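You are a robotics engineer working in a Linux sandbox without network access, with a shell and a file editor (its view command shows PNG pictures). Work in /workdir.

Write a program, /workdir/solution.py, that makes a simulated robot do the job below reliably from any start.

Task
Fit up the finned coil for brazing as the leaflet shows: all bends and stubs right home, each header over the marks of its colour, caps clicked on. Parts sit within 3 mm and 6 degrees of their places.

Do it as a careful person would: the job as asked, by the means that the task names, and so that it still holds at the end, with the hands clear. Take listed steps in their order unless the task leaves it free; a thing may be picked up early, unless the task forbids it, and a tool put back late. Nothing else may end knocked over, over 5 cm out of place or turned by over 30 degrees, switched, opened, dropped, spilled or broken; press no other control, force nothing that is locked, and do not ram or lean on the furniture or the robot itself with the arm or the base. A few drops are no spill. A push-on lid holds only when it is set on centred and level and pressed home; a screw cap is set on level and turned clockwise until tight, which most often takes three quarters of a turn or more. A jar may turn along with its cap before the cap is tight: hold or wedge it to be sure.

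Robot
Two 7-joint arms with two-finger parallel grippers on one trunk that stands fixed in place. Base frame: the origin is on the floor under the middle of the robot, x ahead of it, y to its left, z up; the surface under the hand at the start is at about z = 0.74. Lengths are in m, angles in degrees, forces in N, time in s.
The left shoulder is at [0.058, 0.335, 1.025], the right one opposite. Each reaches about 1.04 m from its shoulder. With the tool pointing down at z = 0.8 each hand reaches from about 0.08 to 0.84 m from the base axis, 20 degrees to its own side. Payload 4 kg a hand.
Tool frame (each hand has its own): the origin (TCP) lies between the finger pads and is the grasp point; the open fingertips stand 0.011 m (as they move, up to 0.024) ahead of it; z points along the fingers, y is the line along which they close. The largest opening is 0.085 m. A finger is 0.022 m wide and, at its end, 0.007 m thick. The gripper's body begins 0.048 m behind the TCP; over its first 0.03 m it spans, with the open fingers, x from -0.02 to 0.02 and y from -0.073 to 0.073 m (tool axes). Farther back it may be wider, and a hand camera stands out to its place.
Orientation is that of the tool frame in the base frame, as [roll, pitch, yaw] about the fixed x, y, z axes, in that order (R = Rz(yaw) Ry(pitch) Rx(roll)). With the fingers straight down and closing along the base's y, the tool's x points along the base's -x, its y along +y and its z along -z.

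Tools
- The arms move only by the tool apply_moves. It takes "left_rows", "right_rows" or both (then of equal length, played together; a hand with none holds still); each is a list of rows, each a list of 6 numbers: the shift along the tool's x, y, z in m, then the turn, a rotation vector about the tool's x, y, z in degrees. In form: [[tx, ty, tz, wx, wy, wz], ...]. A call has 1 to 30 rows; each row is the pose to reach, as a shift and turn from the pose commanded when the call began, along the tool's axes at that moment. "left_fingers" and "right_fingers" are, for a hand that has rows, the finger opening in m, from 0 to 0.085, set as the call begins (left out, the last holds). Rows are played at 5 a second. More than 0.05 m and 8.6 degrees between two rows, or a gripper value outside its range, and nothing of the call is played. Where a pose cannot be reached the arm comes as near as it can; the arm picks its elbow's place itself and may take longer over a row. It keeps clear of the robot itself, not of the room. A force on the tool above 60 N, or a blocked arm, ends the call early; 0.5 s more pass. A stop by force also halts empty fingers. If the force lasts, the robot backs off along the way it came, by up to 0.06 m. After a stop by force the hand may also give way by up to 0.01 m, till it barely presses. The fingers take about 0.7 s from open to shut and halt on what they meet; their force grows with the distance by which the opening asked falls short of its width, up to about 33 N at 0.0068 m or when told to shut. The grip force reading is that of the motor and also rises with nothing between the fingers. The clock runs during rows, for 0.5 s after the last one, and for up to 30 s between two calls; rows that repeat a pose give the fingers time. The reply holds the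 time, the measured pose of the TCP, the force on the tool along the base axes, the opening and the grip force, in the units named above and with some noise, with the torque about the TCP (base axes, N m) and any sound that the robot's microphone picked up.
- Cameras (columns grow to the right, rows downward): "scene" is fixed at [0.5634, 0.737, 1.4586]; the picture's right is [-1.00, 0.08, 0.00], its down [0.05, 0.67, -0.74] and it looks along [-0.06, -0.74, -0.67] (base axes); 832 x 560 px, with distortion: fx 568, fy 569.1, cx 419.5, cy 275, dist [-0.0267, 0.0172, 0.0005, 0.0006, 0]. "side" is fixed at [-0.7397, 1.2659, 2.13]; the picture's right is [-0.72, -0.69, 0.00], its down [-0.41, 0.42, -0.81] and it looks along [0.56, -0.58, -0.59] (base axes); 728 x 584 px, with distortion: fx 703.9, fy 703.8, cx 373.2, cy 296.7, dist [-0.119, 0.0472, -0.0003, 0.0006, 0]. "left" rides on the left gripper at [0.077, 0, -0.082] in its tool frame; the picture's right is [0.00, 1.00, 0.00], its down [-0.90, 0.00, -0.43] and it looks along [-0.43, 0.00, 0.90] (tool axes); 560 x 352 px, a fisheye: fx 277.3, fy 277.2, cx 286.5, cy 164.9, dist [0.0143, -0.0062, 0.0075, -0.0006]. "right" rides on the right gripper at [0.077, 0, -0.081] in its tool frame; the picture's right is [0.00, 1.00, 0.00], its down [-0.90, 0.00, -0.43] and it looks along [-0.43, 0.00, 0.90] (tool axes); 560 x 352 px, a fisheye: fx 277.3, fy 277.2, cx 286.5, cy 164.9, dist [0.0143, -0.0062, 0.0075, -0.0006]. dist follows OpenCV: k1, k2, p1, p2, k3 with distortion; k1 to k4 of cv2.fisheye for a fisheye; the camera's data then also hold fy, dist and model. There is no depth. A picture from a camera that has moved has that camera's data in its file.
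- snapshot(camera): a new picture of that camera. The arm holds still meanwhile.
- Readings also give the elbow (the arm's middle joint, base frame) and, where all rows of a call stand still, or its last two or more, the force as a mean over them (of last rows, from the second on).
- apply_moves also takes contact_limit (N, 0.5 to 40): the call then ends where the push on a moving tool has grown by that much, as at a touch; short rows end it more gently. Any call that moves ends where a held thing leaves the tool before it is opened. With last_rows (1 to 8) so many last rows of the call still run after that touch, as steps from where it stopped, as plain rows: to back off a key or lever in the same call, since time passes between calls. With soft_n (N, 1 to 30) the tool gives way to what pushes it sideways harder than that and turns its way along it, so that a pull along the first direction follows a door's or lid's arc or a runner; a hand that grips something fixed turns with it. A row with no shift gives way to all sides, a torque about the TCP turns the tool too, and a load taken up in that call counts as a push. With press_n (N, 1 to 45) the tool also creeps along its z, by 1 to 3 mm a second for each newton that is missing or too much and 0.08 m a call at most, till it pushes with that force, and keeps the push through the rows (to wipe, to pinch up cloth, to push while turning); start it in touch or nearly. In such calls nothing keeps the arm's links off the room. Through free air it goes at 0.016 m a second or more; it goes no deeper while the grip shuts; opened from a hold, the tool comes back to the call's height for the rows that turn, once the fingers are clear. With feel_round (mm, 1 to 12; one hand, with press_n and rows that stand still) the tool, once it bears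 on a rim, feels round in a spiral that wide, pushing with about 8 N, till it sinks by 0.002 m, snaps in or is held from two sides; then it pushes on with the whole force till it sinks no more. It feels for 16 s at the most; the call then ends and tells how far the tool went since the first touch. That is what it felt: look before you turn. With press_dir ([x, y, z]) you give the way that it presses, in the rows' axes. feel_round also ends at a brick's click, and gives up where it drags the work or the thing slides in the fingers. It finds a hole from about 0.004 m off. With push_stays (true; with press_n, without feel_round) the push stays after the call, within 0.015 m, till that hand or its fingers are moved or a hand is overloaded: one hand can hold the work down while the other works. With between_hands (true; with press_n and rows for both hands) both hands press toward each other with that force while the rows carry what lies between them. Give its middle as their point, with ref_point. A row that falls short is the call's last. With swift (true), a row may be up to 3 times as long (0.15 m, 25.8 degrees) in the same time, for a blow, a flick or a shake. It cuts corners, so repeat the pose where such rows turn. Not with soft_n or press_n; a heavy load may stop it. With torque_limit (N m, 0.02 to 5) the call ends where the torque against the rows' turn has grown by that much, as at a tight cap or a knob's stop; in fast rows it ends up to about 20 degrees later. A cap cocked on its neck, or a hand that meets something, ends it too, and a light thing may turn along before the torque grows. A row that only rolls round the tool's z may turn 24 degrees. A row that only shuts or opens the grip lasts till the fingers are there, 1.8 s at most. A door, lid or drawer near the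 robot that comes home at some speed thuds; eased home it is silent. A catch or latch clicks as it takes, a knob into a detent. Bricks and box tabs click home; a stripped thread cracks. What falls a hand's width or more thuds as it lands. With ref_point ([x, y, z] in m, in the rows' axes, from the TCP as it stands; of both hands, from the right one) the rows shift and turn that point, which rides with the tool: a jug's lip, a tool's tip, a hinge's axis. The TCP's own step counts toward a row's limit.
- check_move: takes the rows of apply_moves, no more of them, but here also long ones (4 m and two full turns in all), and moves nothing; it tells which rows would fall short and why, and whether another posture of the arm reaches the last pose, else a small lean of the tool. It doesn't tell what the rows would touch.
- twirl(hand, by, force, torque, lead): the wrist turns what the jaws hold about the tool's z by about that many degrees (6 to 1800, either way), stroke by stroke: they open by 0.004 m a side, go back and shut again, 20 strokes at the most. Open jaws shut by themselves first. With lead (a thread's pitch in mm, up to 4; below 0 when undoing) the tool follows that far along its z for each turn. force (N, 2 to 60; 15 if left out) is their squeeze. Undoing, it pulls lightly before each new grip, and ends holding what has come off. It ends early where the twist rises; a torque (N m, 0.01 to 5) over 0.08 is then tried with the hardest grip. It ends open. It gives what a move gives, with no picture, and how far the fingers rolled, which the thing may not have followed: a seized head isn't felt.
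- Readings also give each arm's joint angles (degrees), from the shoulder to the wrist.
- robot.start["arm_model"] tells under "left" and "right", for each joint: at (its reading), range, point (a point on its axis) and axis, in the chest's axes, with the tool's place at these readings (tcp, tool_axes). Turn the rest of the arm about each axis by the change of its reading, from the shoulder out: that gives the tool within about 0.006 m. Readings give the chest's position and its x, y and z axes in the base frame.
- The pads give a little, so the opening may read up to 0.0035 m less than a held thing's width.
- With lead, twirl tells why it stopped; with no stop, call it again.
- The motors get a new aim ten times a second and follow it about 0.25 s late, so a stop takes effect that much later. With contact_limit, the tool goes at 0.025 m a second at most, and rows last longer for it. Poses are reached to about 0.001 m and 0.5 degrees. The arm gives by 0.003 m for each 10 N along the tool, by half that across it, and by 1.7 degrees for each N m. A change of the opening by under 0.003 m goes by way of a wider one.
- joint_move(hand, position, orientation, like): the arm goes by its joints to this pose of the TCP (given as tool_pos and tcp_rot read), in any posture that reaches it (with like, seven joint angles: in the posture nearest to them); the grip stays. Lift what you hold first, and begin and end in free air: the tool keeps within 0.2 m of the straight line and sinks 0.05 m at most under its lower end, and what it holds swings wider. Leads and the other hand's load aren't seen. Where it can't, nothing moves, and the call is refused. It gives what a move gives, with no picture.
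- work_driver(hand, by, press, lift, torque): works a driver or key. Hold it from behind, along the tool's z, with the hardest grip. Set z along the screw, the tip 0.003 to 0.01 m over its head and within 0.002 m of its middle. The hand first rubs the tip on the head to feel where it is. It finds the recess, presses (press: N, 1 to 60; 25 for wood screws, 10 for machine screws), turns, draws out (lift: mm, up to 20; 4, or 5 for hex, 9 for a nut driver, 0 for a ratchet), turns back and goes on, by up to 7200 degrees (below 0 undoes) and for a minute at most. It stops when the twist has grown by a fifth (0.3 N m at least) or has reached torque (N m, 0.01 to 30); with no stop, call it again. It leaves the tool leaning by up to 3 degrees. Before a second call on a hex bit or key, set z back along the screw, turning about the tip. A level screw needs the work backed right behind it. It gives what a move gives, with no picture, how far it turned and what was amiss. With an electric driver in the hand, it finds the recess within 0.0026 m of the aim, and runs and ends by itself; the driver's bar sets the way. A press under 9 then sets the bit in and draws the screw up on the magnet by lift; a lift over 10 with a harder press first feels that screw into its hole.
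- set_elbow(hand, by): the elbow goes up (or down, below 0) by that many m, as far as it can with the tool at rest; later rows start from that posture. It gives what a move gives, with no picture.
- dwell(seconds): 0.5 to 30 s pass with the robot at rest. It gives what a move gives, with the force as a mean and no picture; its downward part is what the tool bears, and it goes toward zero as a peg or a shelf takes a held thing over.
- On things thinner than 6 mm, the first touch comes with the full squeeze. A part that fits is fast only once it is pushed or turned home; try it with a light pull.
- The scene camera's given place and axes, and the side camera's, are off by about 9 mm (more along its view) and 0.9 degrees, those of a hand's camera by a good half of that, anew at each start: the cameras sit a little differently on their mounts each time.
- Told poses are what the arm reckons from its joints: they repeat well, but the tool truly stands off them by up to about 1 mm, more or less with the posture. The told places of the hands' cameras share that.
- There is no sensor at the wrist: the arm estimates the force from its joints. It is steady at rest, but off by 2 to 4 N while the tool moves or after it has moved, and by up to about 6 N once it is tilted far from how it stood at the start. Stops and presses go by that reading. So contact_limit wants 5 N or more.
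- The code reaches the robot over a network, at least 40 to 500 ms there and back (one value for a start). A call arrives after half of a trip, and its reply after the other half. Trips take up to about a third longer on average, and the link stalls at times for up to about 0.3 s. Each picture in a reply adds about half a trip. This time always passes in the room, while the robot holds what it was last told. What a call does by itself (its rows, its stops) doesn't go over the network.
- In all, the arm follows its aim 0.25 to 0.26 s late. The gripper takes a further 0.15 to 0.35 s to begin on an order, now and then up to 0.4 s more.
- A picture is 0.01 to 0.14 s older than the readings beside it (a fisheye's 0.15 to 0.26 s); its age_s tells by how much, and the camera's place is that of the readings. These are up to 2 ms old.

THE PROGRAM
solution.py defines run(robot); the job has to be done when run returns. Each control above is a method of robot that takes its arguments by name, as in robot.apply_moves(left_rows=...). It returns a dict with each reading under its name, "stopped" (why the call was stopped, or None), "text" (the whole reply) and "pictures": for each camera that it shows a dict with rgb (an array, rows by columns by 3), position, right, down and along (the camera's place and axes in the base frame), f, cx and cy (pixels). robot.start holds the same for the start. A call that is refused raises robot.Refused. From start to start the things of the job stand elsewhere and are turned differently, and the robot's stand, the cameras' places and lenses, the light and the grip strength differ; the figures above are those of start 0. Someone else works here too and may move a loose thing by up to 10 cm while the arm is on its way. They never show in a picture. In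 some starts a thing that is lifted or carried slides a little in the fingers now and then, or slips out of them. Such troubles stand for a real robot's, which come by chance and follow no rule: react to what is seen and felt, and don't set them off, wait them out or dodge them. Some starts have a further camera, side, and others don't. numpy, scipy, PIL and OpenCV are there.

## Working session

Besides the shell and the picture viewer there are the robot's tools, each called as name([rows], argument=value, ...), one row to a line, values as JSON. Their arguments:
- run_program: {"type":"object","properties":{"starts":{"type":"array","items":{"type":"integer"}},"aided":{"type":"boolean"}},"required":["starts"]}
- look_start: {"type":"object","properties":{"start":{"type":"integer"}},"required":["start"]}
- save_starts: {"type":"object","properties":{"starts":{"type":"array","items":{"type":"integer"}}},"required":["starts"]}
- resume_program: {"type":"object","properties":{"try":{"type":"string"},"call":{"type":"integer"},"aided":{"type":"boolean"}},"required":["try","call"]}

Start 0 reads:
time_s: 0.0
left_tool_pos: [0.43, 0.1626, 1.0713]
left_tcp_rot: [179.9, 0.0, 180.0]
left_ft_force: [0.0, 0.0, 0.0]
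left_wrist_torque: [0.0, 0.0, 0.0]
left_grip_width: 0.0852
left_gripper_force: 0.1
left_joint angles: [-17.0, 23.1, -61.0, 85.2, 20.3, 83.6, 135.7]
left_elbow: [0.21, 0.3849, 1.4139]
right_tool_pos: [0.4104, -0.2075, 1.0848]
right_tcp_rot: [179.9, -0.1, 179.9]
right_ft_force: [0.0, 0.0, 0.0]
right_wrist_torque: [0.0, 0.0, 0.0]
right_grip_width: 0.0852
right_gripper_force: 0.1
right_joint angles: [-32.8, 21.1, -72.8, 88.9, 20.1, 84.9, 139.2]
right_elbow: [0.1769, -0.417, 1.4201]
chest position: [-0.0, 0.0001, 1.0248]
chest axes: [[1.0, 0.0004, 0.0], [-0.0004, 1.0, 0.0], [0.0, 0.0, 1.0]]
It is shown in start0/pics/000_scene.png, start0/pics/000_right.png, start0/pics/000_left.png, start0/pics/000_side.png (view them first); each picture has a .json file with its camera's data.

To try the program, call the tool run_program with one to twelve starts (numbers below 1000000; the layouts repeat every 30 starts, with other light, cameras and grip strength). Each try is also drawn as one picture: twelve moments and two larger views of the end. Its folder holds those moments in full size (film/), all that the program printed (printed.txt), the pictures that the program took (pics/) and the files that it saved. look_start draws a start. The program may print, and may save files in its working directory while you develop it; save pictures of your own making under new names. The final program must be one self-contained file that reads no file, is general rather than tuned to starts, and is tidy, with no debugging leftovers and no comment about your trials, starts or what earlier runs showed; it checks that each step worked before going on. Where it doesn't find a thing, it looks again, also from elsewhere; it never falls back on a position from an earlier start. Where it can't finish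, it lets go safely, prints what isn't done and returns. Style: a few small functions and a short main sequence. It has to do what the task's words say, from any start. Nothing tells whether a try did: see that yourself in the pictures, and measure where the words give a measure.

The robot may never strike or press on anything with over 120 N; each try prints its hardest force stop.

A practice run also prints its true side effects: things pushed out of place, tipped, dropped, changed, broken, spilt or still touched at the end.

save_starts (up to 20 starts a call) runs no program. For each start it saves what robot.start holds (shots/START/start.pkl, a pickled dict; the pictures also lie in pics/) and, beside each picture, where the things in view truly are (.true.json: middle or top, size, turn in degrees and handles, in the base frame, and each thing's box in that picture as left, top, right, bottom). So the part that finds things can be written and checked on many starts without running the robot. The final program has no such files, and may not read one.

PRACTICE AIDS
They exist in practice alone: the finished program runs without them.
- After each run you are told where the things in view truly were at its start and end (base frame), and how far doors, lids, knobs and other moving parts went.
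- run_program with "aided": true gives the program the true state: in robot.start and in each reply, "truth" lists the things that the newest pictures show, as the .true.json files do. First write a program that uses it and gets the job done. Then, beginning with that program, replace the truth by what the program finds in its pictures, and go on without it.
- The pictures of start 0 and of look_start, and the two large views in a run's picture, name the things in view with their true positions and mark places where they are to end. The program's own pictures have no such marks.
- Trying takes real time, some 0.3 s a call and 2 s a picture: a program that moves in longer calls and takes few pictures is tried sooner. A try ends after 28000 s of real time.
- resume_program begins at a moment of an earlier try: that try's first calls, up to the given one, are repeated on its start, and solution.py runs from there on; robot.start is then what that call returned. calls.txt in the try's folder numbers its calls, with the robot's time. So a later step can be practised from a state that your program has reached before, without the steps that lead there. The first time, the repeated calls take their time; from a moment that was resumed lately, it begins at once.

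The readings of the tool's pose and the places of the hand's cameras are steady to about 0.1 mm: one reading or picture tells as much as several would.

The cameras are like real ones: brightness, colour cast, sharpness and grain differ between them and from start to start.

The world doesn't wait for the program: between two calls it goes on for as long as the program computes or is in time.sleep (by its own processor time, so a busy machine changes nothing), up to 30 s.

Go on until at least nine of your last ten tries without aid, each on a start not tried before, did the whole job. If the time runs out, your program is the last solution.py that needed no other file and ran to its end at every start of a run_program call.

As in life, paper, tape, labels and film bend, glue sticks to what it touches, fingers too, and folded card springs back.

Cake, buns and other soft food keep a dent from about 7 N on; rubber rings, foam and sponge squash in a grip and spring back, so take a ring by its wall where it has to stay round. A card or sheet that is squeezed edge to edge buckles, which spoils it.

```bash
cd /workdir; ls -laR . | head -50; nproc; free -g; python3 -c "import cv2, numpy, scipy; print(cv2.__version__, numpy.__version__, scipy.__version__)"; for f in start0/pics/*.json; do echo $f; cat $f; echo; done
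```

```text
.:
total 16
drwxr-xr-x  4 agent agent 4096 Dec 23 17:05 .
drwxr-xr-x 22 root  root  4096 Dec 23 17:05 ..
drwxr-xr-x  2 agent agent 4096 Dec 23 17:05 pics
drwxr-xr-x  3 agent agent 4096 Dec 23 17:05 start0

./pics:
total 8
drwxr-xr-x 2 agent agent 4096 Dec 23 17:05 .
drwxr-xr-x 4 agent agent 4096 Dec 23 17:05 ..

./start0:
total 12
drwxr-xr-x 3 agent agent 4096 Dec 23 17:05 .
drwxr-xr-x 4 agent agent 4096 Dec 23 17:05 ..
drwxr-xr-x 2 agent agent 4096 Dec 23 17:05 pics

./start0/pics:
total 1900
drwxr-xr-x 2 agent agent   4096 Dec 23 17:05 .
drwxr-xr-x 3 agent agent   4096 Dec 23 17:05 ..
-rw-r--r-- 1 agent agent    269 Jan  1  1970 000_left.json
-rw-r--r-- 1 agent agent 277295 Jan  1  1970 000_left.png
-rw-r--r-- 1 agent agent    270 Jan  1  1970 000_right.json
-rw-r--r-- 1 agent agent 324980 Jan  1  1970 000_right.png
-rw-r--r-- 1 agent agent    275 Jan  1  1970 000_scene.json
-rw-r--r-- 1 agent agent 687152 Jan  1  1970 000_scene.png
-rw-r--r-- 1 agent agent    274 Jan  1  1970 000_side.json
-rw-r--r-- 1 agent agent 624507 Jan  1  1970 000_side.png
2
               total        used        free      shared  buff/cache   available
Mem:               3           0           3           0           0           3
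Swap:              0           0           0
4.12.0 2.3.5 1.16.1
start0/pics/000_left.json
{"position": [0.353, 0.1627, 1.1522], "right": [0.0007, 1.0, 0.0022], "down": [0.9023, -0.0016, 0.431], "along": [0.431, 0.0016, -0.9023], "f": 277.3, "cx": 286.5, "cy": 164.9, "fy": 277.2, "dist": [0.0143, -0.0062, 0.0075, -0.0006], "model": "fisheye", "age_s": 0.162}
start0/pics/000_right.json
{"position": [0.3339, -0.2067, 1.165], "right": [0.0019, 1.0, 0.0022], "down": [0.903, -0.0026, 0.4298], "along": [0.4298, 0.0012, -0.903], "f": 277.3, "cx": 286.5, "cy": 164.9, "fy": 277.2, "dist": [0.0143, -0.0062, 0.0075, -0.0006], "model": "fisheye", "age_s": 0.239}
start0/pics/000_scene.json
{"position": [0.5634, 0.737, 1.4586], "right": [-0.9969, 0.0783, 0.0], "down": [0.0524, 0.6673, -0.7429], "along": [-0.0582, -0.7406, -0.6694], "f": 568.0, "cx": 419.5, "cy": 275.0, "fy": 569.1, "dist": [-0.0267, 0.0172, 0.0005, 0.0006, 0], "model": "radial", "age_s": 0.046}
start0/pics/000_side.json
{"position": [-0.7397, 1.2659, 2.13], "right": [-0.721, -0.693, 0.0], "down": [-0.4057, 0.4221, -0.8107], "along": [0.5618, -0.5845, -0.5855], "f": 703.9, "cx": 373.2, "cy": 296.7, "fy": 703.8, "dist": [-0.119, 0.0472, -0.0003, 0.0006, 0], "model": "radial", "age_s": 0.019}
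```

View /workdir/start0/pics/000_scene.png

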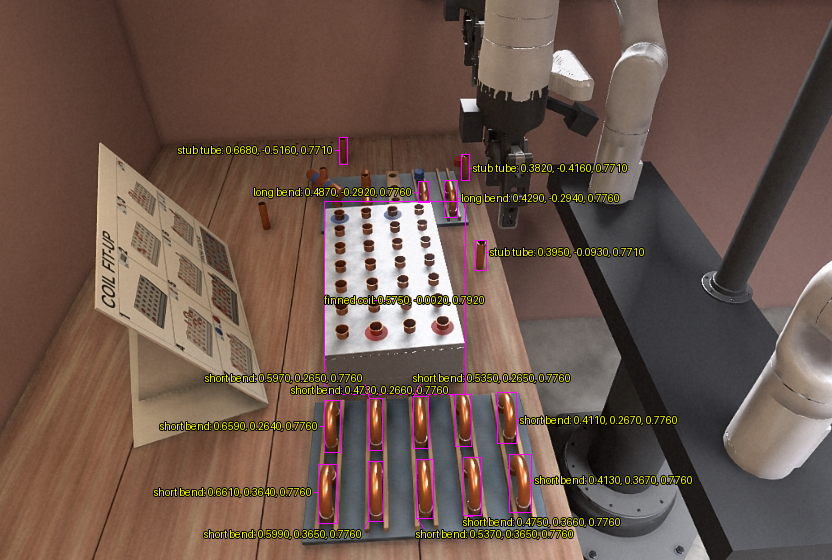

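View /workdir/start0/pics/000_right.png

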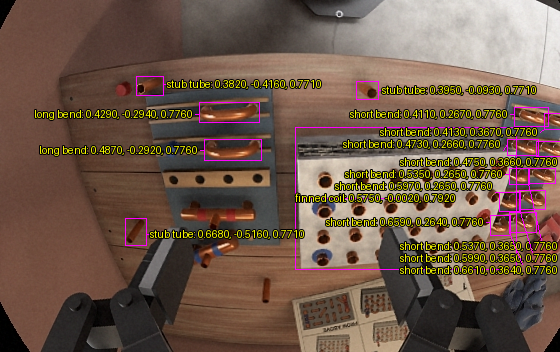

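View /workdir/start0/pics/000_left.png

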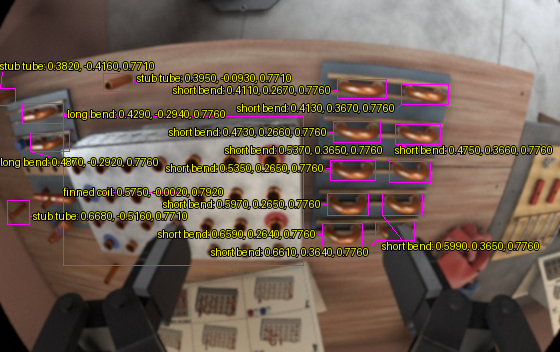

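View /workdir/start0/pics/000_side.png

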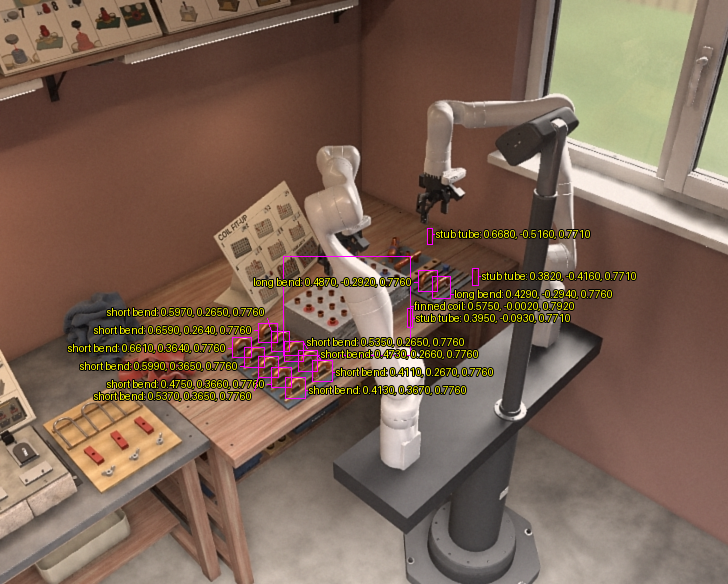

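save_starts(starts=[0,1,2,3,4,5,6,7,8,9,10,11,12,13,14,15,16,17,18,19])

```text
shots/0: start.pkl, pics/000_scene.true.json, pics/000_right.true.json, pics/000_left.true.json, pics/000_side.true.json
shots/1: start.pkl, pics/000_scene.true.json, pics/000_right.true.json, pics/000_left.true.json, pics/000_side.true.json
shots/2: start.pkl, pics/000_scene.true.json, pics/000_right.true.json, pics/000_left.true.json, pics/000_side.true.json
shots/3: start.pkl, pics/000_scene.true.json, pics/000_right.true.json, pics/000_left.true.json, pics/000_side.true.json
shots/4: start.pkl, pics/000_scene.true.json, pics/000_right.true.json, pics/000_left.true.json, pics/000_side.true.json
shots/5: start.pkl, pics/000_scene.true.json, pics/000_right.true.json, pics/000_left.true.json, pics/000_side.true.json
shots/6: start.pkl, pics/000_scene.true.json, pics/000_right.true.json, pics/000_left.true.json, pics/000_side.true.json
shots/7: start.pkl, pics/000_scene.true.json, pics/000_right.true.json, pics/000_left.true.json, pics/000_side.true.json
shots/8: start.pkl, pics/000_scene.true.json, pics/000_right.true.json, pics/000_left.true.json, pics/000_side.true.json
shots/9: start.pkl, pics/000_scene.true.json, pics/000_right.true.json, pics/000_left.true.json, pics/000_side.true.json
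shots/10: start.pkl, pics/000_scene.true.json, pics/000_right.true.json, pics/000_left.true.json, pics/000_side.true.json
shots/11: start.pkl, pics/000_scene.true.json, pics/000_right.true.json, pics/000_left.true.json, pics/000_side.true.json
shots/12: start.pkl, pics/000_scene.true.json, pics/000_right.true.json, pics/000_left.true.json, pics/000_side.true.json
shots/13: start.pkl, pics/000_scene.true.json, pics/000_right.true.json, pics/000_left.true.json, pics/000_side.true.json
shots/14: start.pkl, pics/000_scene.true.json, pics/000_right.true.json, pics/000_left.true.json, pics/000_side.true.json
shots/15: start.pkl, pics/000_scene.true.json, pics/000_right.true.json, pics/000_left.true.json, pics/000_side.true.json
shots/16: start.pkl, pics/000_scene.true.json, pics/000_right.true.json, pics/000_left.true.json, pics/000_side.true.json
shots/17: start.pkl, pics/000_scene.true.json, pics/000_right.true.json, pics/000_left.true.json, pics/000_side.true.json
shots/18: start.pkl, pics/000_scene.true.json, pics/000_right.true.json, pics/000_left.true.json, pics/000_side.true.json
shots/19: start.pkl, pics/000_scene.true.json, pics/000_right.true.json, pics/000_left.true.json, pics/000_side.true.json
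```

save_starts(starts=[20,21,22,23,24,25,26,27,28,29])

```text
shots/20: start.pkl, pics/000_scene.true.json, pics/000_right.true.json, pics/000_left.true.json, pics/000_side.true.json
shots/21: start.pkl, pics/000_scene.true.json, pics/000_right.true.json, pics/000_left.true.json, pics/000_side.true.json
shots/22: start.pkl, pics/000_scene.true.json, pics/000_right.true.json, pics/000_left.true.json, pics/000_side.true.json
shots/23: start.pkl, pics/000_scene.true.json, pics/000_right.true.json, pics/000_left.true.json, pics/000_side.true.json
shots/24: start.pkl, pics/000_scene.true.json, pics/000_right.true.json, pics/000_left.true.json, pics/000_side.true.json
shots/25: start.pkl, pics/000_scene.true.json, pics/000_right.true.json, pics/000_left.true.json, pics/000_side.true.json
shots/26: start.pkl, pics/000_scene.true.json, pics/000_right.true.json, pics/000_left.true.json, pics/000_side.true.json
shots/27: start.pkl, pics/000_scene.true.json, pics/000_right.true.json, pics/000_left.true.json, pics/000_side.true.json
shots/28: start.pkl, pics/000_scene.true.json, pics/000_right.true.json, pics/000_left.true.json, pics/000_side.true.json
shots/29: start.pkl, pics/000_scene.true.json, pics/000_right.true.json, pics/000_left.true.json, pics/000_side.true.json
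```

```bash
cd /workdir; ls shots/0 shots/0/pics; cat shots/0/pics/000_scene.true.json | head -c 6000; python3 -c "
import pickle
d=pickle.load(open('shots/0/start.pkl','rb'))
for k,v in d.items():
    if k=='pictures':
        for c,p in v.items(): print(c,{a:(b.shape if hasattr(b,'shape') and b.ndim==3 else b) for a,b in p.items()})
    else: print(k,repr(v)[:3000])
"
```

```text
shots/0:
pics
start.pkl

shots/0/pics:
000_left.json
000_left.png
000_left.true.json
000_right.json
000_right.png
000_right.true.json
000_scene.json
000_scene.png
000_scene.true.json
000_side.json
000_side.png
000_side.true.json
{"time_s": 0.0, "things": [{"name": "finned coil", "centre": [0.575, -0.002, 0.792], "size": [0.372, 0.206, 0.104], "yaw": -87.0, "tilt": 0, "foot_top_z": [0.74, 0.844], "box": [324, 201, 465, 394]}, {"name": "short bend", "centre": [0.413, 0.367, 0.776], "size": [0.066, 0.016, 0.054], "yaw": -91.0, "tilt": 0, "foot_top_z": [0.749, 0.803], "box": [509, 454, 531, 512]}, {"name": "short bend", "centre": [0.411, 0.267, 0.776], "size": [0.066, 0.016, 0.054], "yaw": -91.0, "tilt": 0, "foot_top_z": [0.749, 0.803], "box": [497, 392, 516, 443]}, {"name": "short bend", "centre": [0.475, 0.366, 0.776], "size": [0.066, 0.016, 0.054], "yaw": -91.0, "tilt": 0, "foot_top_z": [0.749, 0.803], "box": [463, 457, 481, 515]}, {"name": "short bend", "centre": [0.473, 0.266, 0.776], "size": [0.066, 0.016, 0.054], "yaw": -91.0, "tilt": 0, "foot_top_z": [0.749, 0.803], "box": [455, 394, 471, 446]}, {"name": "short bend", "centre": [0.537, 0.365, 0.776], "size": [0.066, 0.016, 0.054], "yaw": -91.0, "tilt": 0, "foot_top_z": [0.749, 0.803], "box": [416, 459, 433, 518]}, {"name": "short bend", "centre": [0.535, 0.265, 0.776], "size": [0.066, 0.016, 0.054], "yaw": -91.0, "tilt": 0, "foot_top_z":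 [0.749, 0.803], "box": [413, 396, 428, 448]}, {"name": "short bend", "centre": [0.599, 0.365, 0.776], "size": [0.066, 0.016, 0.054], "yaw": -91.0, "tilt": 0, "foot_top_z": [0.749, 0.803], "box": [368, 461, 383, 521]}, {"name": "short bend", "centre": [0.597, 0.265, 0.776], "size": [0.066, 0.016, 0.054], "yaw": -91.0, "tilt": 0, "foot_top_z": [0.749, 0.803], "box": [369, 398, 382, 450]}, {"name": "short bend", "centre": [0.661, 0.364, 0.776], "size": [0.066, 0.016, 0.054], "yaw": -91.0, "tilt": 0, "foot_top_z": [0.749, 0.803], "box": [318, 464, 337, 523]}, {"name": "short bend", "centre": [0.659, 0.264, 0.776], "size": [0.066, 0.016, 0.054], "yaw": -91.0, "tilt": 0, "foot_top_z": [0.749, 0.803], "box": [324, 400, 340, 452]}, {"name": "long bend", "centre": [0.429, -0.294, 0.776], "size": [0.087, 0.016, 0.054], "yaw": -88.0, "tilt": 0, "foot_top_z": [0.749, 0.803], "box": [444, 180, 457, 217]}, {"name": "long bend", "centre": [0.487, -0.292, 0.776], "size": [0.087, 0.016, 0.054], "yaw": -88.0, "tilt": 0, "foot_top_z": [0.749, 0.803], "box": [418, 181, 429, 202]}, {"name": "stub tube", "centre": [0.668, -0.516, 0.771], "size": [0.016, 0.016, 0.062], "yaw": 80.0, "tilt": 0, "foot_top_z": [0.74, 0.802], "box": [339, 137, 347, 164]}, {"name": "stub tube", "centre": [0.395, -0.093, 0.771], "size": [0.016, 0.016, 0.062], "yaw": 73.0, "tilt": 0, "foot_top_z": [0.74, 0.802], "box": [475, 240, 486, 270]}, {"name": "stub tube", "centre": [0.382, -0.416, 0.771], "size": [0.016, 0.016, 0.062], "yaw": 134.0, "tilt": 0, "foot_top_z": [0.74, 0.802], "box": [461, 154, 469, 180]}]}stopped None
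text 'time_s: 0.0\nleft_tool_pos: [0.43, 0.1626, 1.0713]\nleft_tcp_rot: [179.9, 0.0, 180.0]\nleft_ft_force: [0.0, 0.0, 0.0]\nleft_wrist_torque: [0.0, 0.0, 0.0]\nleft_grip_width: 0.0852\nleft_gripper_force: 0.1\nleft_joint angles: [-17.0, 23.1, -61.0, 85.2, 20.3, 83.6, 135.7]\nleft_elbow: [0.21, 0.3849, 1.4139]\nright_tool_pos: [0.4104, -0.2075, 1.0848]\nright_tcp_rot: [179.9, -0.1, 179.9]\nright_ft_force: [0.0, 0.0, 0.0]\nright_wrist_torque: [0.0, 0.0, 0.0]\nright_grip_width: 0.0852\nright_gripper_force: 0.1\nright_joint angles: [-32.8, 21.1, -72.8, 88.9, 20.1, 84.9, 139.2]\nright_elbow: [0.1769, -0.417, 1.4201]\nchest position: [-0.0, 0.0001, 1.0248]\nchest axes: [[1.0, 0.0004, 0.0], [-0.0004, 1.0, 0.0], [0.0, 0.0, 1.0]]'
time_s 0.0
left_tool_pos [0.43, 0.1626, 1.0713]
left_tcp_rot [179.9, 0.0, 180.0]
left_ft_force [0.0, 0.0, 0.0]
left_wrist_torque [0.0, 0.0, 0.0]
left_grip_width 0.0852
left_gripper_force 0.1
left_joint angles [-17.0, 23.1, -61.0, 85.2, 20.3, 83.6, 135.7]
left_elbow [0.21, 0.3849, 1.4139]
right_tool_pos [0.4104, -0.2075, 1.0848]
right_tcp_rot [179.9, -0.1, 179.9]
right_ft_force [0.0, 0.0, 0.0]
right_wrist_torque [0.0, 0.0, 0.0]
right_grip_width 0.0852
right_gripper_force 0.1
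right_joint angles [-32.8, 21.1, -72.8, 88.9, 20.1, 84.9, 139.2]
right_elbow [0.1769, -0.417, 1.4201]
chest position [-0.0, 0.0001, 1.0248]
chest axes [[1.0, 0.0004, 0.0], [-0.0004, 1.0, 0.0], [0.0, 0.0, 1.0]]
scene {'position': array([0.5634, 0.737 , 1.4586]), 'right': array([-0.9969,  0.0783,  0.    ]), 'down': array([ 0.0524,  0.6673, -0.7429]), 'along': array([-0.0582, -0.7406, -0.6694]), 'f': 568.0, 'cx': 419.5, 'cy': 275.0, 'fy': 569.1, 'dist': array([-0.0267,  0.0172,  0.0005,  0.0006,  0.    ]), 'model': 'radial', 'age_s': 0.046, 'rgb': (560, 832, 3)}
right {'position': array([ 0.3339, -0.2067,  1.165 ]), 'right': array([0.0019, 1.    , 0.0022]), 'down': array([ 0.903 , -0.0026,  0.4298]), 'along': array([ 0.4298,  0.0012, -0.903 ]), 'f': 277.3, 'cx': 286.5, 'cy': 164.9, 'fy': 277.2, 'dist': array([ 0.0143, -0.0062,  0.0075, -0.0006]), 'model': 'fisheye', 'age_s': 0.239, 'rgb': (352, 560, 3)}
left {'position': array([0.353 , 0.1627, 1.1522]), 'right': array([7.0e-04, 1.0e+00, 2.2e-03]), 'down': array([ 0.9023, -0.0016,  0.431 ]), 'along': array([ 0.431 ,  0.0016, -0.9023]), 'f': 277.3, 'cx': 286.5, 'cy': 164.9, 'fy': 277.2, 'dist': array([ 0.0143, -0.0062,  0.0075, -0.0006]), 'model': 'fisheye', 'age_s': 0.162, 'rgb': (352, 560, 3)}
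side {'position': array([-0.7397,  1.2659,  2.13  ]), 'right': array([-0.721, -0.693,  0.   ]), 'down': array([-0.4057,  0.4221, -0.8107]), 'along': array([ 0.5618, -0.5845, -0.5855]), 'f': 703.9, 'cx': 373.2, 'cy': 296.7, 'fy': 703.8, 'dist': array([-0.119 ,  0.0472, -0.0003,  0.0006,  0.    ]), 'model': 'radial', 'age_s': 0.019, 'rgb': (584, 728, 3)}
arm_model {'left': {'at': [-16.96, 23.1, -61.0, 85.17, 20.3, 83.61, 135.73], 'range': [[-175.0, 175.0], [-126.0, 126.0], [-175.0, 175.0], [2.0, 145.0], [-175.0, 175.0], [-117.0, 117.0], [-175.0, 175.0]], 'point': [[0.06, 0.33, -0.1284], [0.0584, 0.3351, 0.0], [0.1355, 0.3653, 0.1935], [0.2105, 0.3849, 0.3892], [0.3546, 0.2358, 0.368], [0.4298, 0.1621, 0.3561], [0.4298, 0.1622, 0.1887]], 'axis': [[0.0, 0.0, -1.0], [-0.2917, 0.9565, 0.0], [0.3753, 0.1145, 0.9198], [0.6281, 0.6983, -0.3432], [0.7108, -0.6944, -0.1121], [0.699, 0.7152, 0.0017], [0.0006, 0.0018, -1.0]], 'slides': [False, False, False, False, False, False, False], 'tcp': [0.4299, 0.1625, 0.0466], 'tool_axes': [[-1.0, 0.0012, -0.0006], [0.0012, 1.0, 0.0018], [0.0006, 0.0018, -1.0]]}, 'right': {'at': [-32.83, 21.1, -72.82, 88.88, 20.08, 84.93, 139.19], 'range': [[-175.0, 175.0], [-126.0, 126.0], [-175.0, 175.0], [2.0, 145.0], [-175.0, 175.0], [-117.0, 117.0], [-175.0, 175.0]], 'point': [[0.06, -0.33, -0.1284], [0.0571, -0.3345, 0.0], [0.1173, -0.3809, 0.1963], [0.1772, -0.4173, 0.3947], [0.3308, -0.2773, 0.3786], [0.4107, -0.2084, 0.3693], [0.4104, -0.2079, 0.2018]], 'axis': [[0.0, 0.0, 1.0], [0.5421, 0.8403, 0.0], [-0.3025, 0.1952, -0.9329], [-0.5888, 0.7314, 0.344], [-0.7553, -0.6494, 0.088], [-0.6518, 0.7584, 0.0021], [0.0011, -0.0019, 1.0]], 'slides': [False, False, False, False, False, False, False], 'tcp': [0.4103, -0.2077, 0.0598], 'tool_axes': [[-1.0, 0.0023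, 0.0011], [0.0023, 1.0, 0.0019], [-0.0011, 0.0019, -1.0]]}}
```

```bash
cd /workdir; mkdir -p tmp; cat > tools.py <<'E'
import pickle, json, numpy as np, cv2
def load(s): return pickle.load(open(f'/workdir/shots/{s}/start.pkl','rb'))
def truth(s):
    out={}
    for c in ['scene','left','right','side']:
        try:
            for t in json.load(open(f'/workdir/shots/{s}/pics/000_{c}.true.json'))['things']:
                out[(t['name'],tuple(t['centre']))]=t
        except FileNotFoundError: pass
    return list(out.values())
def save(name,rgb,scale=1):
    im=cv2.resize(rgb,None,fx=scale,fy=scale,interpolation=cv2.INTER_CUBIC) if scale!=1 else rgb
    cv2.imwrite('/workdir/tmp/'+name+'.png',im[...,::-1] if im.ndim==3 else im)
E
python3 -c "
from tools import *
for s in range(30):
    T=truth(s)
    from collections import Counter
    print(s, dict(Counter(t['name'] for t in T)), [(t['centre'],t['yaw'],t['size']) for t in T if t['name']=='finned coil'])
d=load(0)
save('a',d['pictures']['scene']['rgb'][120:560,60:600],3)
save('b',d['pictures']['right']['rgb'],3)
"
```

```text
0 {'finned coil': 1, 'short bend': 10, 'long bend': 2, 'stub tube': 3} [([0.575, -0.002, 0.792], -87.0, [0.372, 0.206, 0.104])]
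1 {'finned coil': 1, 'short bend': 10, 'long bend': 2, 'stub tube': 3} [([0.539, 0.148, 0.792], -169.0, [0.372, 0.206, 0.104])]
2 {'finned coil': 1, 'short bend': 10, 'long bend': 2, 'stub tube': 3} [([0.51, -0.008, 0.792], -90.0, [0.372, 0.206, 0.104])]
3 {'finned coil': 1, 'short bend': 10, 'long bend': 2, 'stub tube': 3} [([0.516, 0.001, 0.792], -90.0, [0.372, 0.206, 0.104])]
4 {'finned coil': 1, 'short bend': 10, 'long bend': 2, 'stub tube': 3} [([0.599, -0.006, 0.792], -90.0, [0.372, 0.206, 0.104])]
5 {'finned coil': 1, 'short bend': 10, 'long bend': 2, 'stub tube': 3} [([0.511, 0.006, 0.792], -93.0, [0.372, 0.206, 0.104])]
6 {'finned coil': 1, 'short bend': 10, 'long bend': 2, 'stub tube': 3} [([0.607, 0.088, 0.792], -94.0, [0.372, 0.206, 0.104])]
7 {'finned coil': 1, 'short bend': 10, 'long bend': 2, 'stub tube': 3} [([0.539, 0.028, 0.792], -90.0, [0.372, 0.206, 0.104])]
8 {'finned coil': 1, 'short bend': 10, 'long bend': 2, 'stub tube': 3} [([0.497, 0.106, 0.792], -94.0, [0.372, 0.206, 0.104])]
9 {'finned coil': 1, 'short bend': 10, 'long bend': 2, 'stub tube': 3} [([0.422, 0.09, 0.792], -91.0, [0.372, 0.206, 0.104])]
10 {'finned coil': 1, 'short bend': 10, 'long bend': 2, 'stub tube': 3} [([0.425, 0.102, 0.792], -96.0, [0.372, 0.206, 0.104])]
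11 {'finned coil': 1, 'short bend': 10, 'long bend': 2, 'stub tube': 3} [([0.546, 0.107, 0.792], -89.0, [0.372, 0.206, 0.104])]
12 {'finned coil': 1, 'short bend': 10, 'long bend': 2, 'stub tube': 3} [([0.45, 0.047, 0.792], -97.0, [0.372, 0.206, 0.104])]
13 {'finned coil': 1, 'short bend': 10, 'long bend': 2, 'stub tube': 3} [([0.477, -0.002, 0.792], -89.0, [0.372, 0.206, 0.104])]
14 {'finned coil': 1, 'short bend': 10, 'long bend': 2, 'stub tube': 3} [([0.402, 0.134, 0.792], -91.0, [0.372, 0.206, 0.104])]
15 {'finned coil': 1, 'short bend': 10, 'long bend': 2, 'stub tube': 3} [([0.518, 0.095, 0.792], -90.0, [0.372, 0.206, 0.104])]
16 {'finned coil': 1, 'short bend': 10, 'long bend': 2, 'stub tube': 3} [([0.444, 0.052, 0.792], -87.0, [0.372, 0.206, 0.104])]
17 {'finned coil': 1, 'short bend': 10, 'long bend': 2, 'stub tube': 3} [([0.553, -0.004, 0.792], -92.0, [0.372, 0.206, 0.104])]
18 {'finned coil': 1, 'short bend': 10, 'long bend': 2, 'stub tube': 3} [([0.479, -0.057, 0.792], -92.0, [0.372, 0.206, 0.104])]
19 {'finned coil': 1, 'short bend': 10, 'long bend': 2, 'stub tube': 3} [([0.488, 0.144, 0.792], -84.0, [0.372, 0.206, 0.104])]
20 {'finned coil': 1, 'short bend': 10, 'long bend': 2, 'stub tube': 3} [([0.42, 0.037, 0.792], -92.0, [0.372, 0.206, 0.104])]
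21 {'finned coil': 1, 'short bend': 10, 'long bend': 2, 'stub tube': 3} [([0.627, 0.036, 0.792], -91.0, [0.372, 0.206, 0.104])]
22 {'finned coil': 1, 'short bend': 10, 'long bend': 2, 'stub tube': 3} [([0.491, -0.059, 0.792], -97.0, [0.372, 0.206, 0.104])]
23 {'finned coil': 1, 'short bend': 10, 'long bend': 2, 'stub tube': 3} [([0.518, 0.045, 0.792], -90.0, [0.372, 0.206, 0.104])]
24 {'finned coil': 1, 'short bend': 10, 'long bend': 2, 'stub tube': 3} [([0.541, 0.09, 0.792], -92.0, [0.372, 0.206, 0.104])]
25 {'finned coil': 1, 'short bend': 10, 'long bend': 2, 'stub tube': 3} [([0.518, -0.005, 0.792], -90.0, [0.372, 0.206, 0.104])]
26 {'finned coil': 1, 'short bend': 10, 'long bend': 2, 'stub tube': 3} [([0.498, 0.043, 0.792], -88.0, [0.372, 0.206, 0.104])]
27 {'finned coil': 1, 'short bend': 10, 'long bend': 2, 'stub tube': 3} [([0.536, 0.002, 0.792], -89.0, [0.372, 0.206, 0.104])]
28 {'finned coil': 1, 'short bend': 10, 'long bend': 2, 'stub tube': 3} [([0.427, 0.134, 0.792], -86.0, [0.372, 0.206, 0.104])]
29 {'finned coil': 1, 'short bend': 10, 'long bend': 2, 'stub tube': 3} [([0.654, 0.152, 0.792], -87.0, [0.372, 0.206, 0.104])]
```

View /workdir/tmp/a.png

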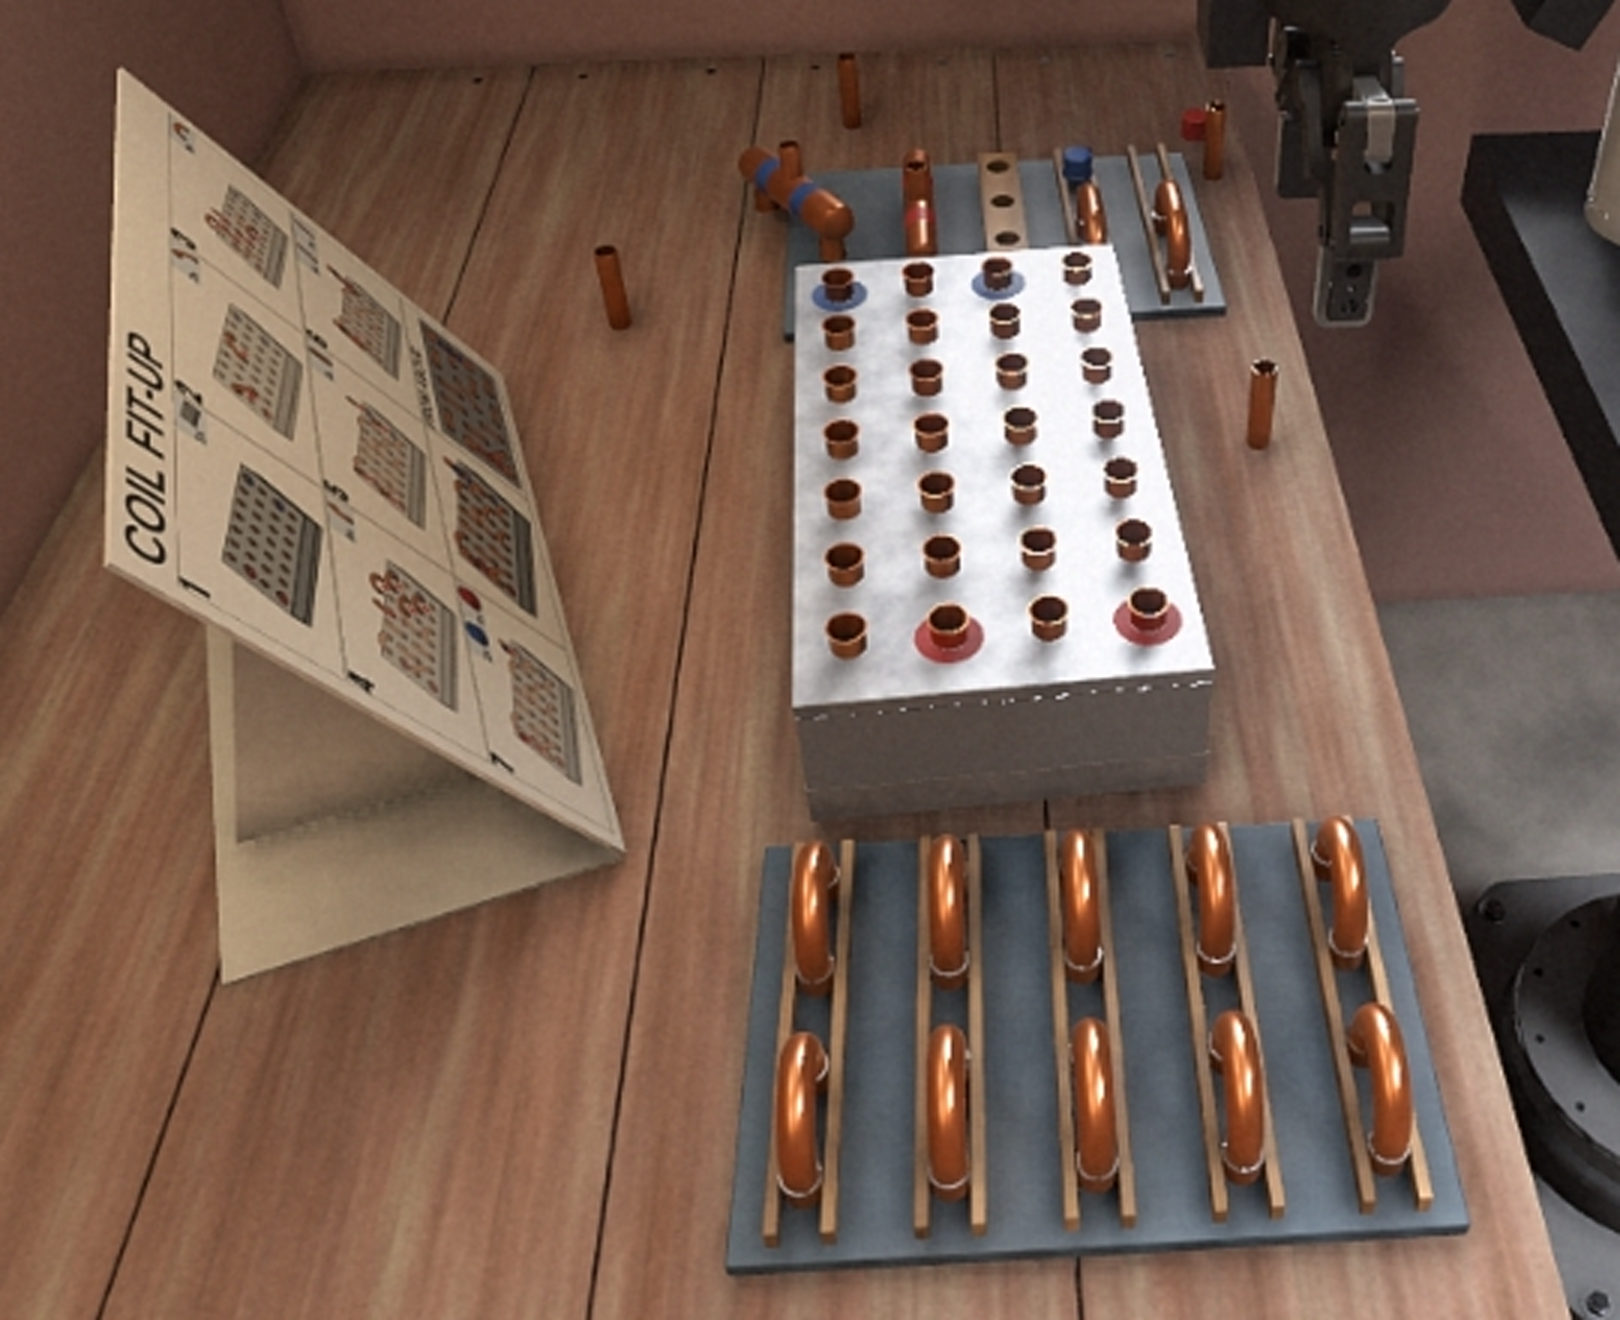

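View /workdir/tmp/b.png

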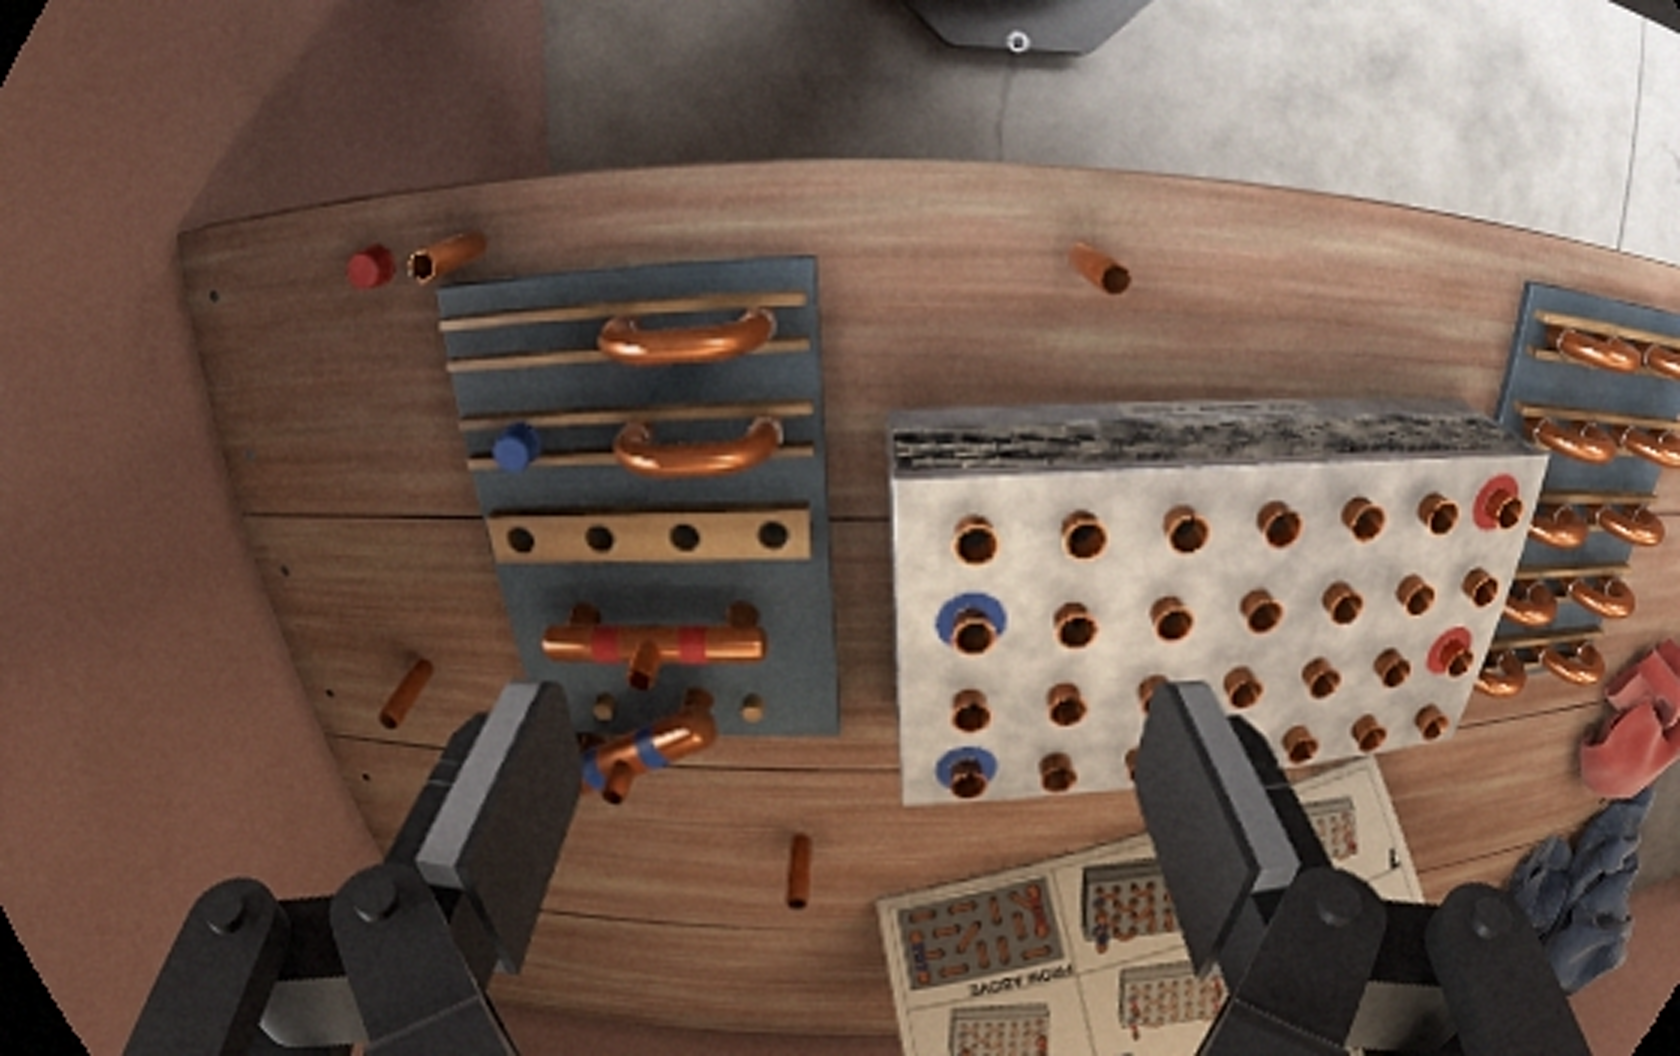

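```bash
cd /workdir; python3 -c "
from tools import *
for k in range(5):
    ims=[]
    for s in range(6*k,6*k+6):
        d=load(s); im=d['pictures']['scene']['rgb'].copy()
        im=cv2.resize(im,(832,560))
        cv2.putText(im,str(s),(10,30),0,1,(255,255,0),2)
        ims.append(im)
    save(f'm{k}',np.vstack([np.hstack(ims[i:i+2]) for i in (0,2,4)]))
for s in range(30):
    d=load(s); print(s,{c:(p['rgb'].shape[:2],p['f']) for c,p in d['pictures'].items()}, d['pictures']['scene']['position'], d['left_tool_pos'], d['right_tool_pos'], d['chest position'])
"
```

```text
0 {'scene': ((560, 832), 568.0), 'right': ((352, 560), 277.3), 'left': ((352, 560), 277.3), 'side': ((584, 728), 703.9)} [0.5634 0.737  1.4586] [0.43, 0.1626, 1.0713] [0.4104, -0.2075, 1.0848] [-0.0, 0.0001, 1.0248]
1 {'scene': ((560, 832), 522.0), 'right': ((352, 560), 277.3), 'left': ((352, 560), 277.3), 'side': ((584, 728), 508.9)} [0.7994 0.6076 1.6129] [0.4625, 0.286, 1.0968] [0.4933, -0.2291, 1.0695] [0.0001, -0.0001, 1.0249]
2 {'scene': ((560, 832), 487.4), 'right': ((352, 560), 277.3), 'left': ((352, 560), 277.3), 'side': ((584, 728), 703.9)} [0.5922 0.52   1.7038] [0.4403, 0.1323, 1.061] [0.4096, -0.2094, 1.1047] [0.0001, 0.0001, 1.0248]
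3 {'scene': ((560, 832), 731.9), 'right': ((352, 560), 277.3), 'left': ((352, 560), 277.3), 'side': ((584, 728), 582.9)} [0.0333 0.9922 1.6062] [0.4471, 0.1083, 1.0811] [0.4926, -0.2301, 1.0601] [-0.0001, 0.0001, 1.0248]
4 {'scene': ((560, 832), 574.3), 'right': ((352, 560), 277.3), 'left': ((352, 560), 277.3), 'side': ((584, 728), 703.9)} [0.1992 0.7003 1.4094] [0.4308, 0.1588, 1.1113] [0.3918, -0.2411, 1.1146] [-0.0, -0.0001, 1.0249]
5 {'scene': ((560, 832), 592.8), 'right': ((352, 560), 277.3), 'left': ((352, 560), 277.3), 'side': ((584, 728), 703.9)} [0.3566 0.6606 1.5442] [0.4433, 0.1235, 1.0538] [0.4097, -0.2078, 1.0984] [0.0002, 0.0, 1.0249]
6 {'scene': ((560, 832), 457.9), 'right': ((352, 560), 277.3), 'left': ((352, 560), 277.3), 'side': ((584, 728), 590.6)} [0.6621 0.6135 1.7134] [0.4252, 0.1757, 1.0768] [0.4293, -0.1657, 1.1099] [0.0001, -0.0, 1.0247]
7 {'scene': ((560, 832), 673.1), 'right': ((352, 560), 277.3), 'left': ((352, 560), 277.3), 'side': ((584, 728), 703.9)} [0.0536 0.768  1.4372] [0.4417, 0.1258, 1.1009] [0.4055, -0.2165, 1.1057] [0.0, 0.0, 1.0248]
8 {'scene': ((560, 832), 541.4), 'right': ((352, 560), 277.3), 'left': ((352, 560), 277.3), 'side': ((584, 728), 703.9)} [0.2395 0.7386 1.5369] [0.479, 0.2559, 1.046] [0.513, -0.1788, 1.023] [0.0002, -0.0001, 1.0248]
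9 {'scene': ((560, 832), 728.1), 'right': ((352, 560), 277.3), 'left': ((352, 560), 277.3), 'side': ((584, 728), 703.9)} [-0.3211  0.5512  1.4746] [0.4736, 0.2663, 1.0293] [0.4344, -0.15, 1.1142] [-0.0001, 0.0002, 1.0248]
10 {'scene': ((560, 832), 731.9), 'right': ((352, 560), 277.3), 'left': ((352, 560), 277.3), 'side': ((584, 728), 524.6)} [-0.5372  0.8675  2.0789] [0.4837, 0.2473, 1.0308] [0.5121, -0.1806, 1.0283] [0.0001, 0.0001, 1.0246]
11 {'scene': ((560, 832), 586.4), 'right': ((352, 560), 277.3), 'left': ((352, 560), 277.3), 'side': ((584, 728), 703.9)} [0.1923 0.7696 1.4945] [0.4143, 0.1999, 1.0975] [0.4364, -0.1454, 1.0702] [-0.0001, -0.0002, 1.0247]
12 {'scene': ((560, 832), 549.3), 'right': ((352, 560), 277.3), 'left': ((352, 560), 277.3), 'side': ((584, 728), 703.9)} [0.4242 0.8175 1.4089] [0.4329, 0.1546, 1.102] [0.4252, -0.174, 1.0751] [0.0, -0.0, 1.0247]
13 {'scene': ((560, 832), 486.1), 'right': ((352, 560), 277.3), 'left': ((352, 560), 277.3), 'side': ((584, 728), 532.9)} [0.7177 0.5909 1.6433] [0.4451, 0.1152, 1.0741] [0.4266, -0.3374, 1.1142] [-0.0001, 0.0, 1.0247]
14 {'scene': ((560, 832), 731.9), 'right': ((352, 560), 277.3), 'left': ((352, 560), 277.3), 'side': ((584, 728), 508.5)} [-0.6969  0.6517  2.1326] [0.4709, 0.2704, 1.0831] [0.4354, -0.147, 1.1124] [0.0001, 0.0, 1.0248]
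15 {'scene': ((560, 832), 569.6), 'right': ((352, 560), 277.3), 'left': ((352, 560), 277.3), 'side': ((584, 728), 703.9)} [0.1549 0.812  1.4167] [0.508, 0.1936, 1.0256] [0.4199, -0.188, 1.0723] [0.0001, 0.0001, 1.0247]
16 {'scene': ((560, 832), 731.9), 'right': ((352, 560), 277.3), 'left': ((352, 560), 277.3), 'side': ((584, 728), 568.4)} [0.1121 1.1329 1.5854] [0.4982, 0.2169, 1.0364] [0.4332, -0.154, 1.0788] [0.0001, 0.0001, 1.0248]
17 {'scene': ((560, 832), 490.2), 'right': ((352, 560), 277.3), 'left': ((352, 560), 277.3), 'side': ((584, 728), 703.9)} [ 0.768  -0.5216  1.6354] [0.4462, 0.1083, 1.0666] [0.5026, -0.2071, 1.0207] [0.0001, -0.0001, 1.0247]
18 {'scene': ((560, 832), 585.7), 'right': ((352, 560), 277.3), 'left': ((352, 560), 277.3), 'side': ((584, 728), 703.9)} [0.3436 0.5627 1.5977] [0.5398, 0.0623, 1.0822] [0.4203, -0.345, 1.1169] [0.0, -0.0, 1.0248]
19 {'scene': ((560, 832), 555.2), 'right': ((352, 560), 277.3), 'left': ((352, 560), 277.3), 'side': ((584, 728), 703.9)} [0.1119 0.8411 1.4714] [0.4722, 0.2687, 1.0273] [0.431, -0.1607, 1.0721] [0.0, -0.0002, 1.0247]
20 {'scene': ((560, 832), 592.1), 'right': ((352, 560), 277.3), 'left': ((352, 560), 277.3), 'side': ((584, 728), 703.9)} [0.2578 0.8223 1.5087] [0.4245, 0.1783, 1.1158] [0.4092, -0.2082, 1.0785] [0.0, -0.0001, 1.0249]
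21 {'scene': ((560, 832), 603.6), 'right': ((352, 560), 277.3), 'left': ((352, 560), 277.3), 'side': ((584, 728), 478.9)} [0.1934 0.7235 1.4095] [0.494, 0.2259, 1.0284] [0.4393, -0.1353, 1.0918] [-0.0002, 0.0001, 1.0247]
22 {'scene': ((560, 832), 523.3), 'right': ((352, 560), 277.3), 'left': ((352, 560), 277.3), 'side': ((584, 728), 581.2)} [ 0.7126 -0.5699  1.637 ] [0.4548, 0.0656, 1.0802] [0.4346, -0.327, 1.0723] [-0.0, 0.0001, 1.0248]
23 {'scene': ((560, 832), 492.9), 'right': ((352, 560), 277.3), 'left': ((352, 560), 277.3), 'side': ((584, 728), 703.9)} [0.8024 0.4648 1.7057] [0.4394, 0.135, 1.1052] [0.4881, -0.239, 1.0385] [-0.0, 0.0001, 1.0249]
24 {'scene': ((560, 832), 609.6), 'right': ((352, 560), 277.3), 'left': ((352, 560), 277.3), 'side': ((584, 728), 703.9)} [0.1692 0.7202 1.5086] [0.4736, 0.2665, 1.0179] [0.5286, -0.1247, 1.02] [-0.0001, -0.0002, 1.0248]
25 {'scene': ((560, 832), 513.7), 'right': ((352, 560), 277.3), 'left': ((352, 560), 277.3), 'side': ((584, 728), 703.9)} [ 0.7886 -0.4251  1.6641] [0.4271, 0.1708, 1.0997] [0.3982, -0.2297, 1.1078] [0.0002, -0.0001, 1.0247]
26 {'scene': ((560, 832), 635.9), 'right': ((352, 560), 277.3), 'left': ((352, 560), 277.3), 'side': ((584, 728), 507.1)} [ 0.3114 -0.4744  1.7153] [0.494, 0.2258, 1.033] [0.5082, -0.1924, 1.0212] [-0.0, 0.0002, 1.0246]
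27 {'scene': ((560, 832), 553.4), 'right': ((352, 560), 277.3), 'left': ((352, 560), 277.3), 'side': ((584, 728), 703.9)} [0.6361 0.7158 1.5401] [0.4271, 0.1704, 1.06] [0.47, -0.274, 1.0489] [0.0, 0.0, 1.0249]
28 {'scene': ((560, 832), 731.9), 'right': ((352, 560), 277.3), 'left': ((352, 560), 277.3), 'side': ((584, 728), 703.9)} [-0.3558  0.7886  1.7399] [0.4834, 0.2486, 1.0531] [0.4306, -0.1622, 1.1018] [0.0, 0.0001, 1.0248]
29 {'scene': ((560, 832), 722.0), 'right': ((352, 560), 277.3), 'left': ((352, 560), 277.3), 'side': ((584, 728), 508.5)} [0.4806 0.8394 2.0039] [0.4081, 0.2124, 1.1015] [0.5361, -0.0907, 1.0198] [-0.0, -0.0, 1.0248]
```

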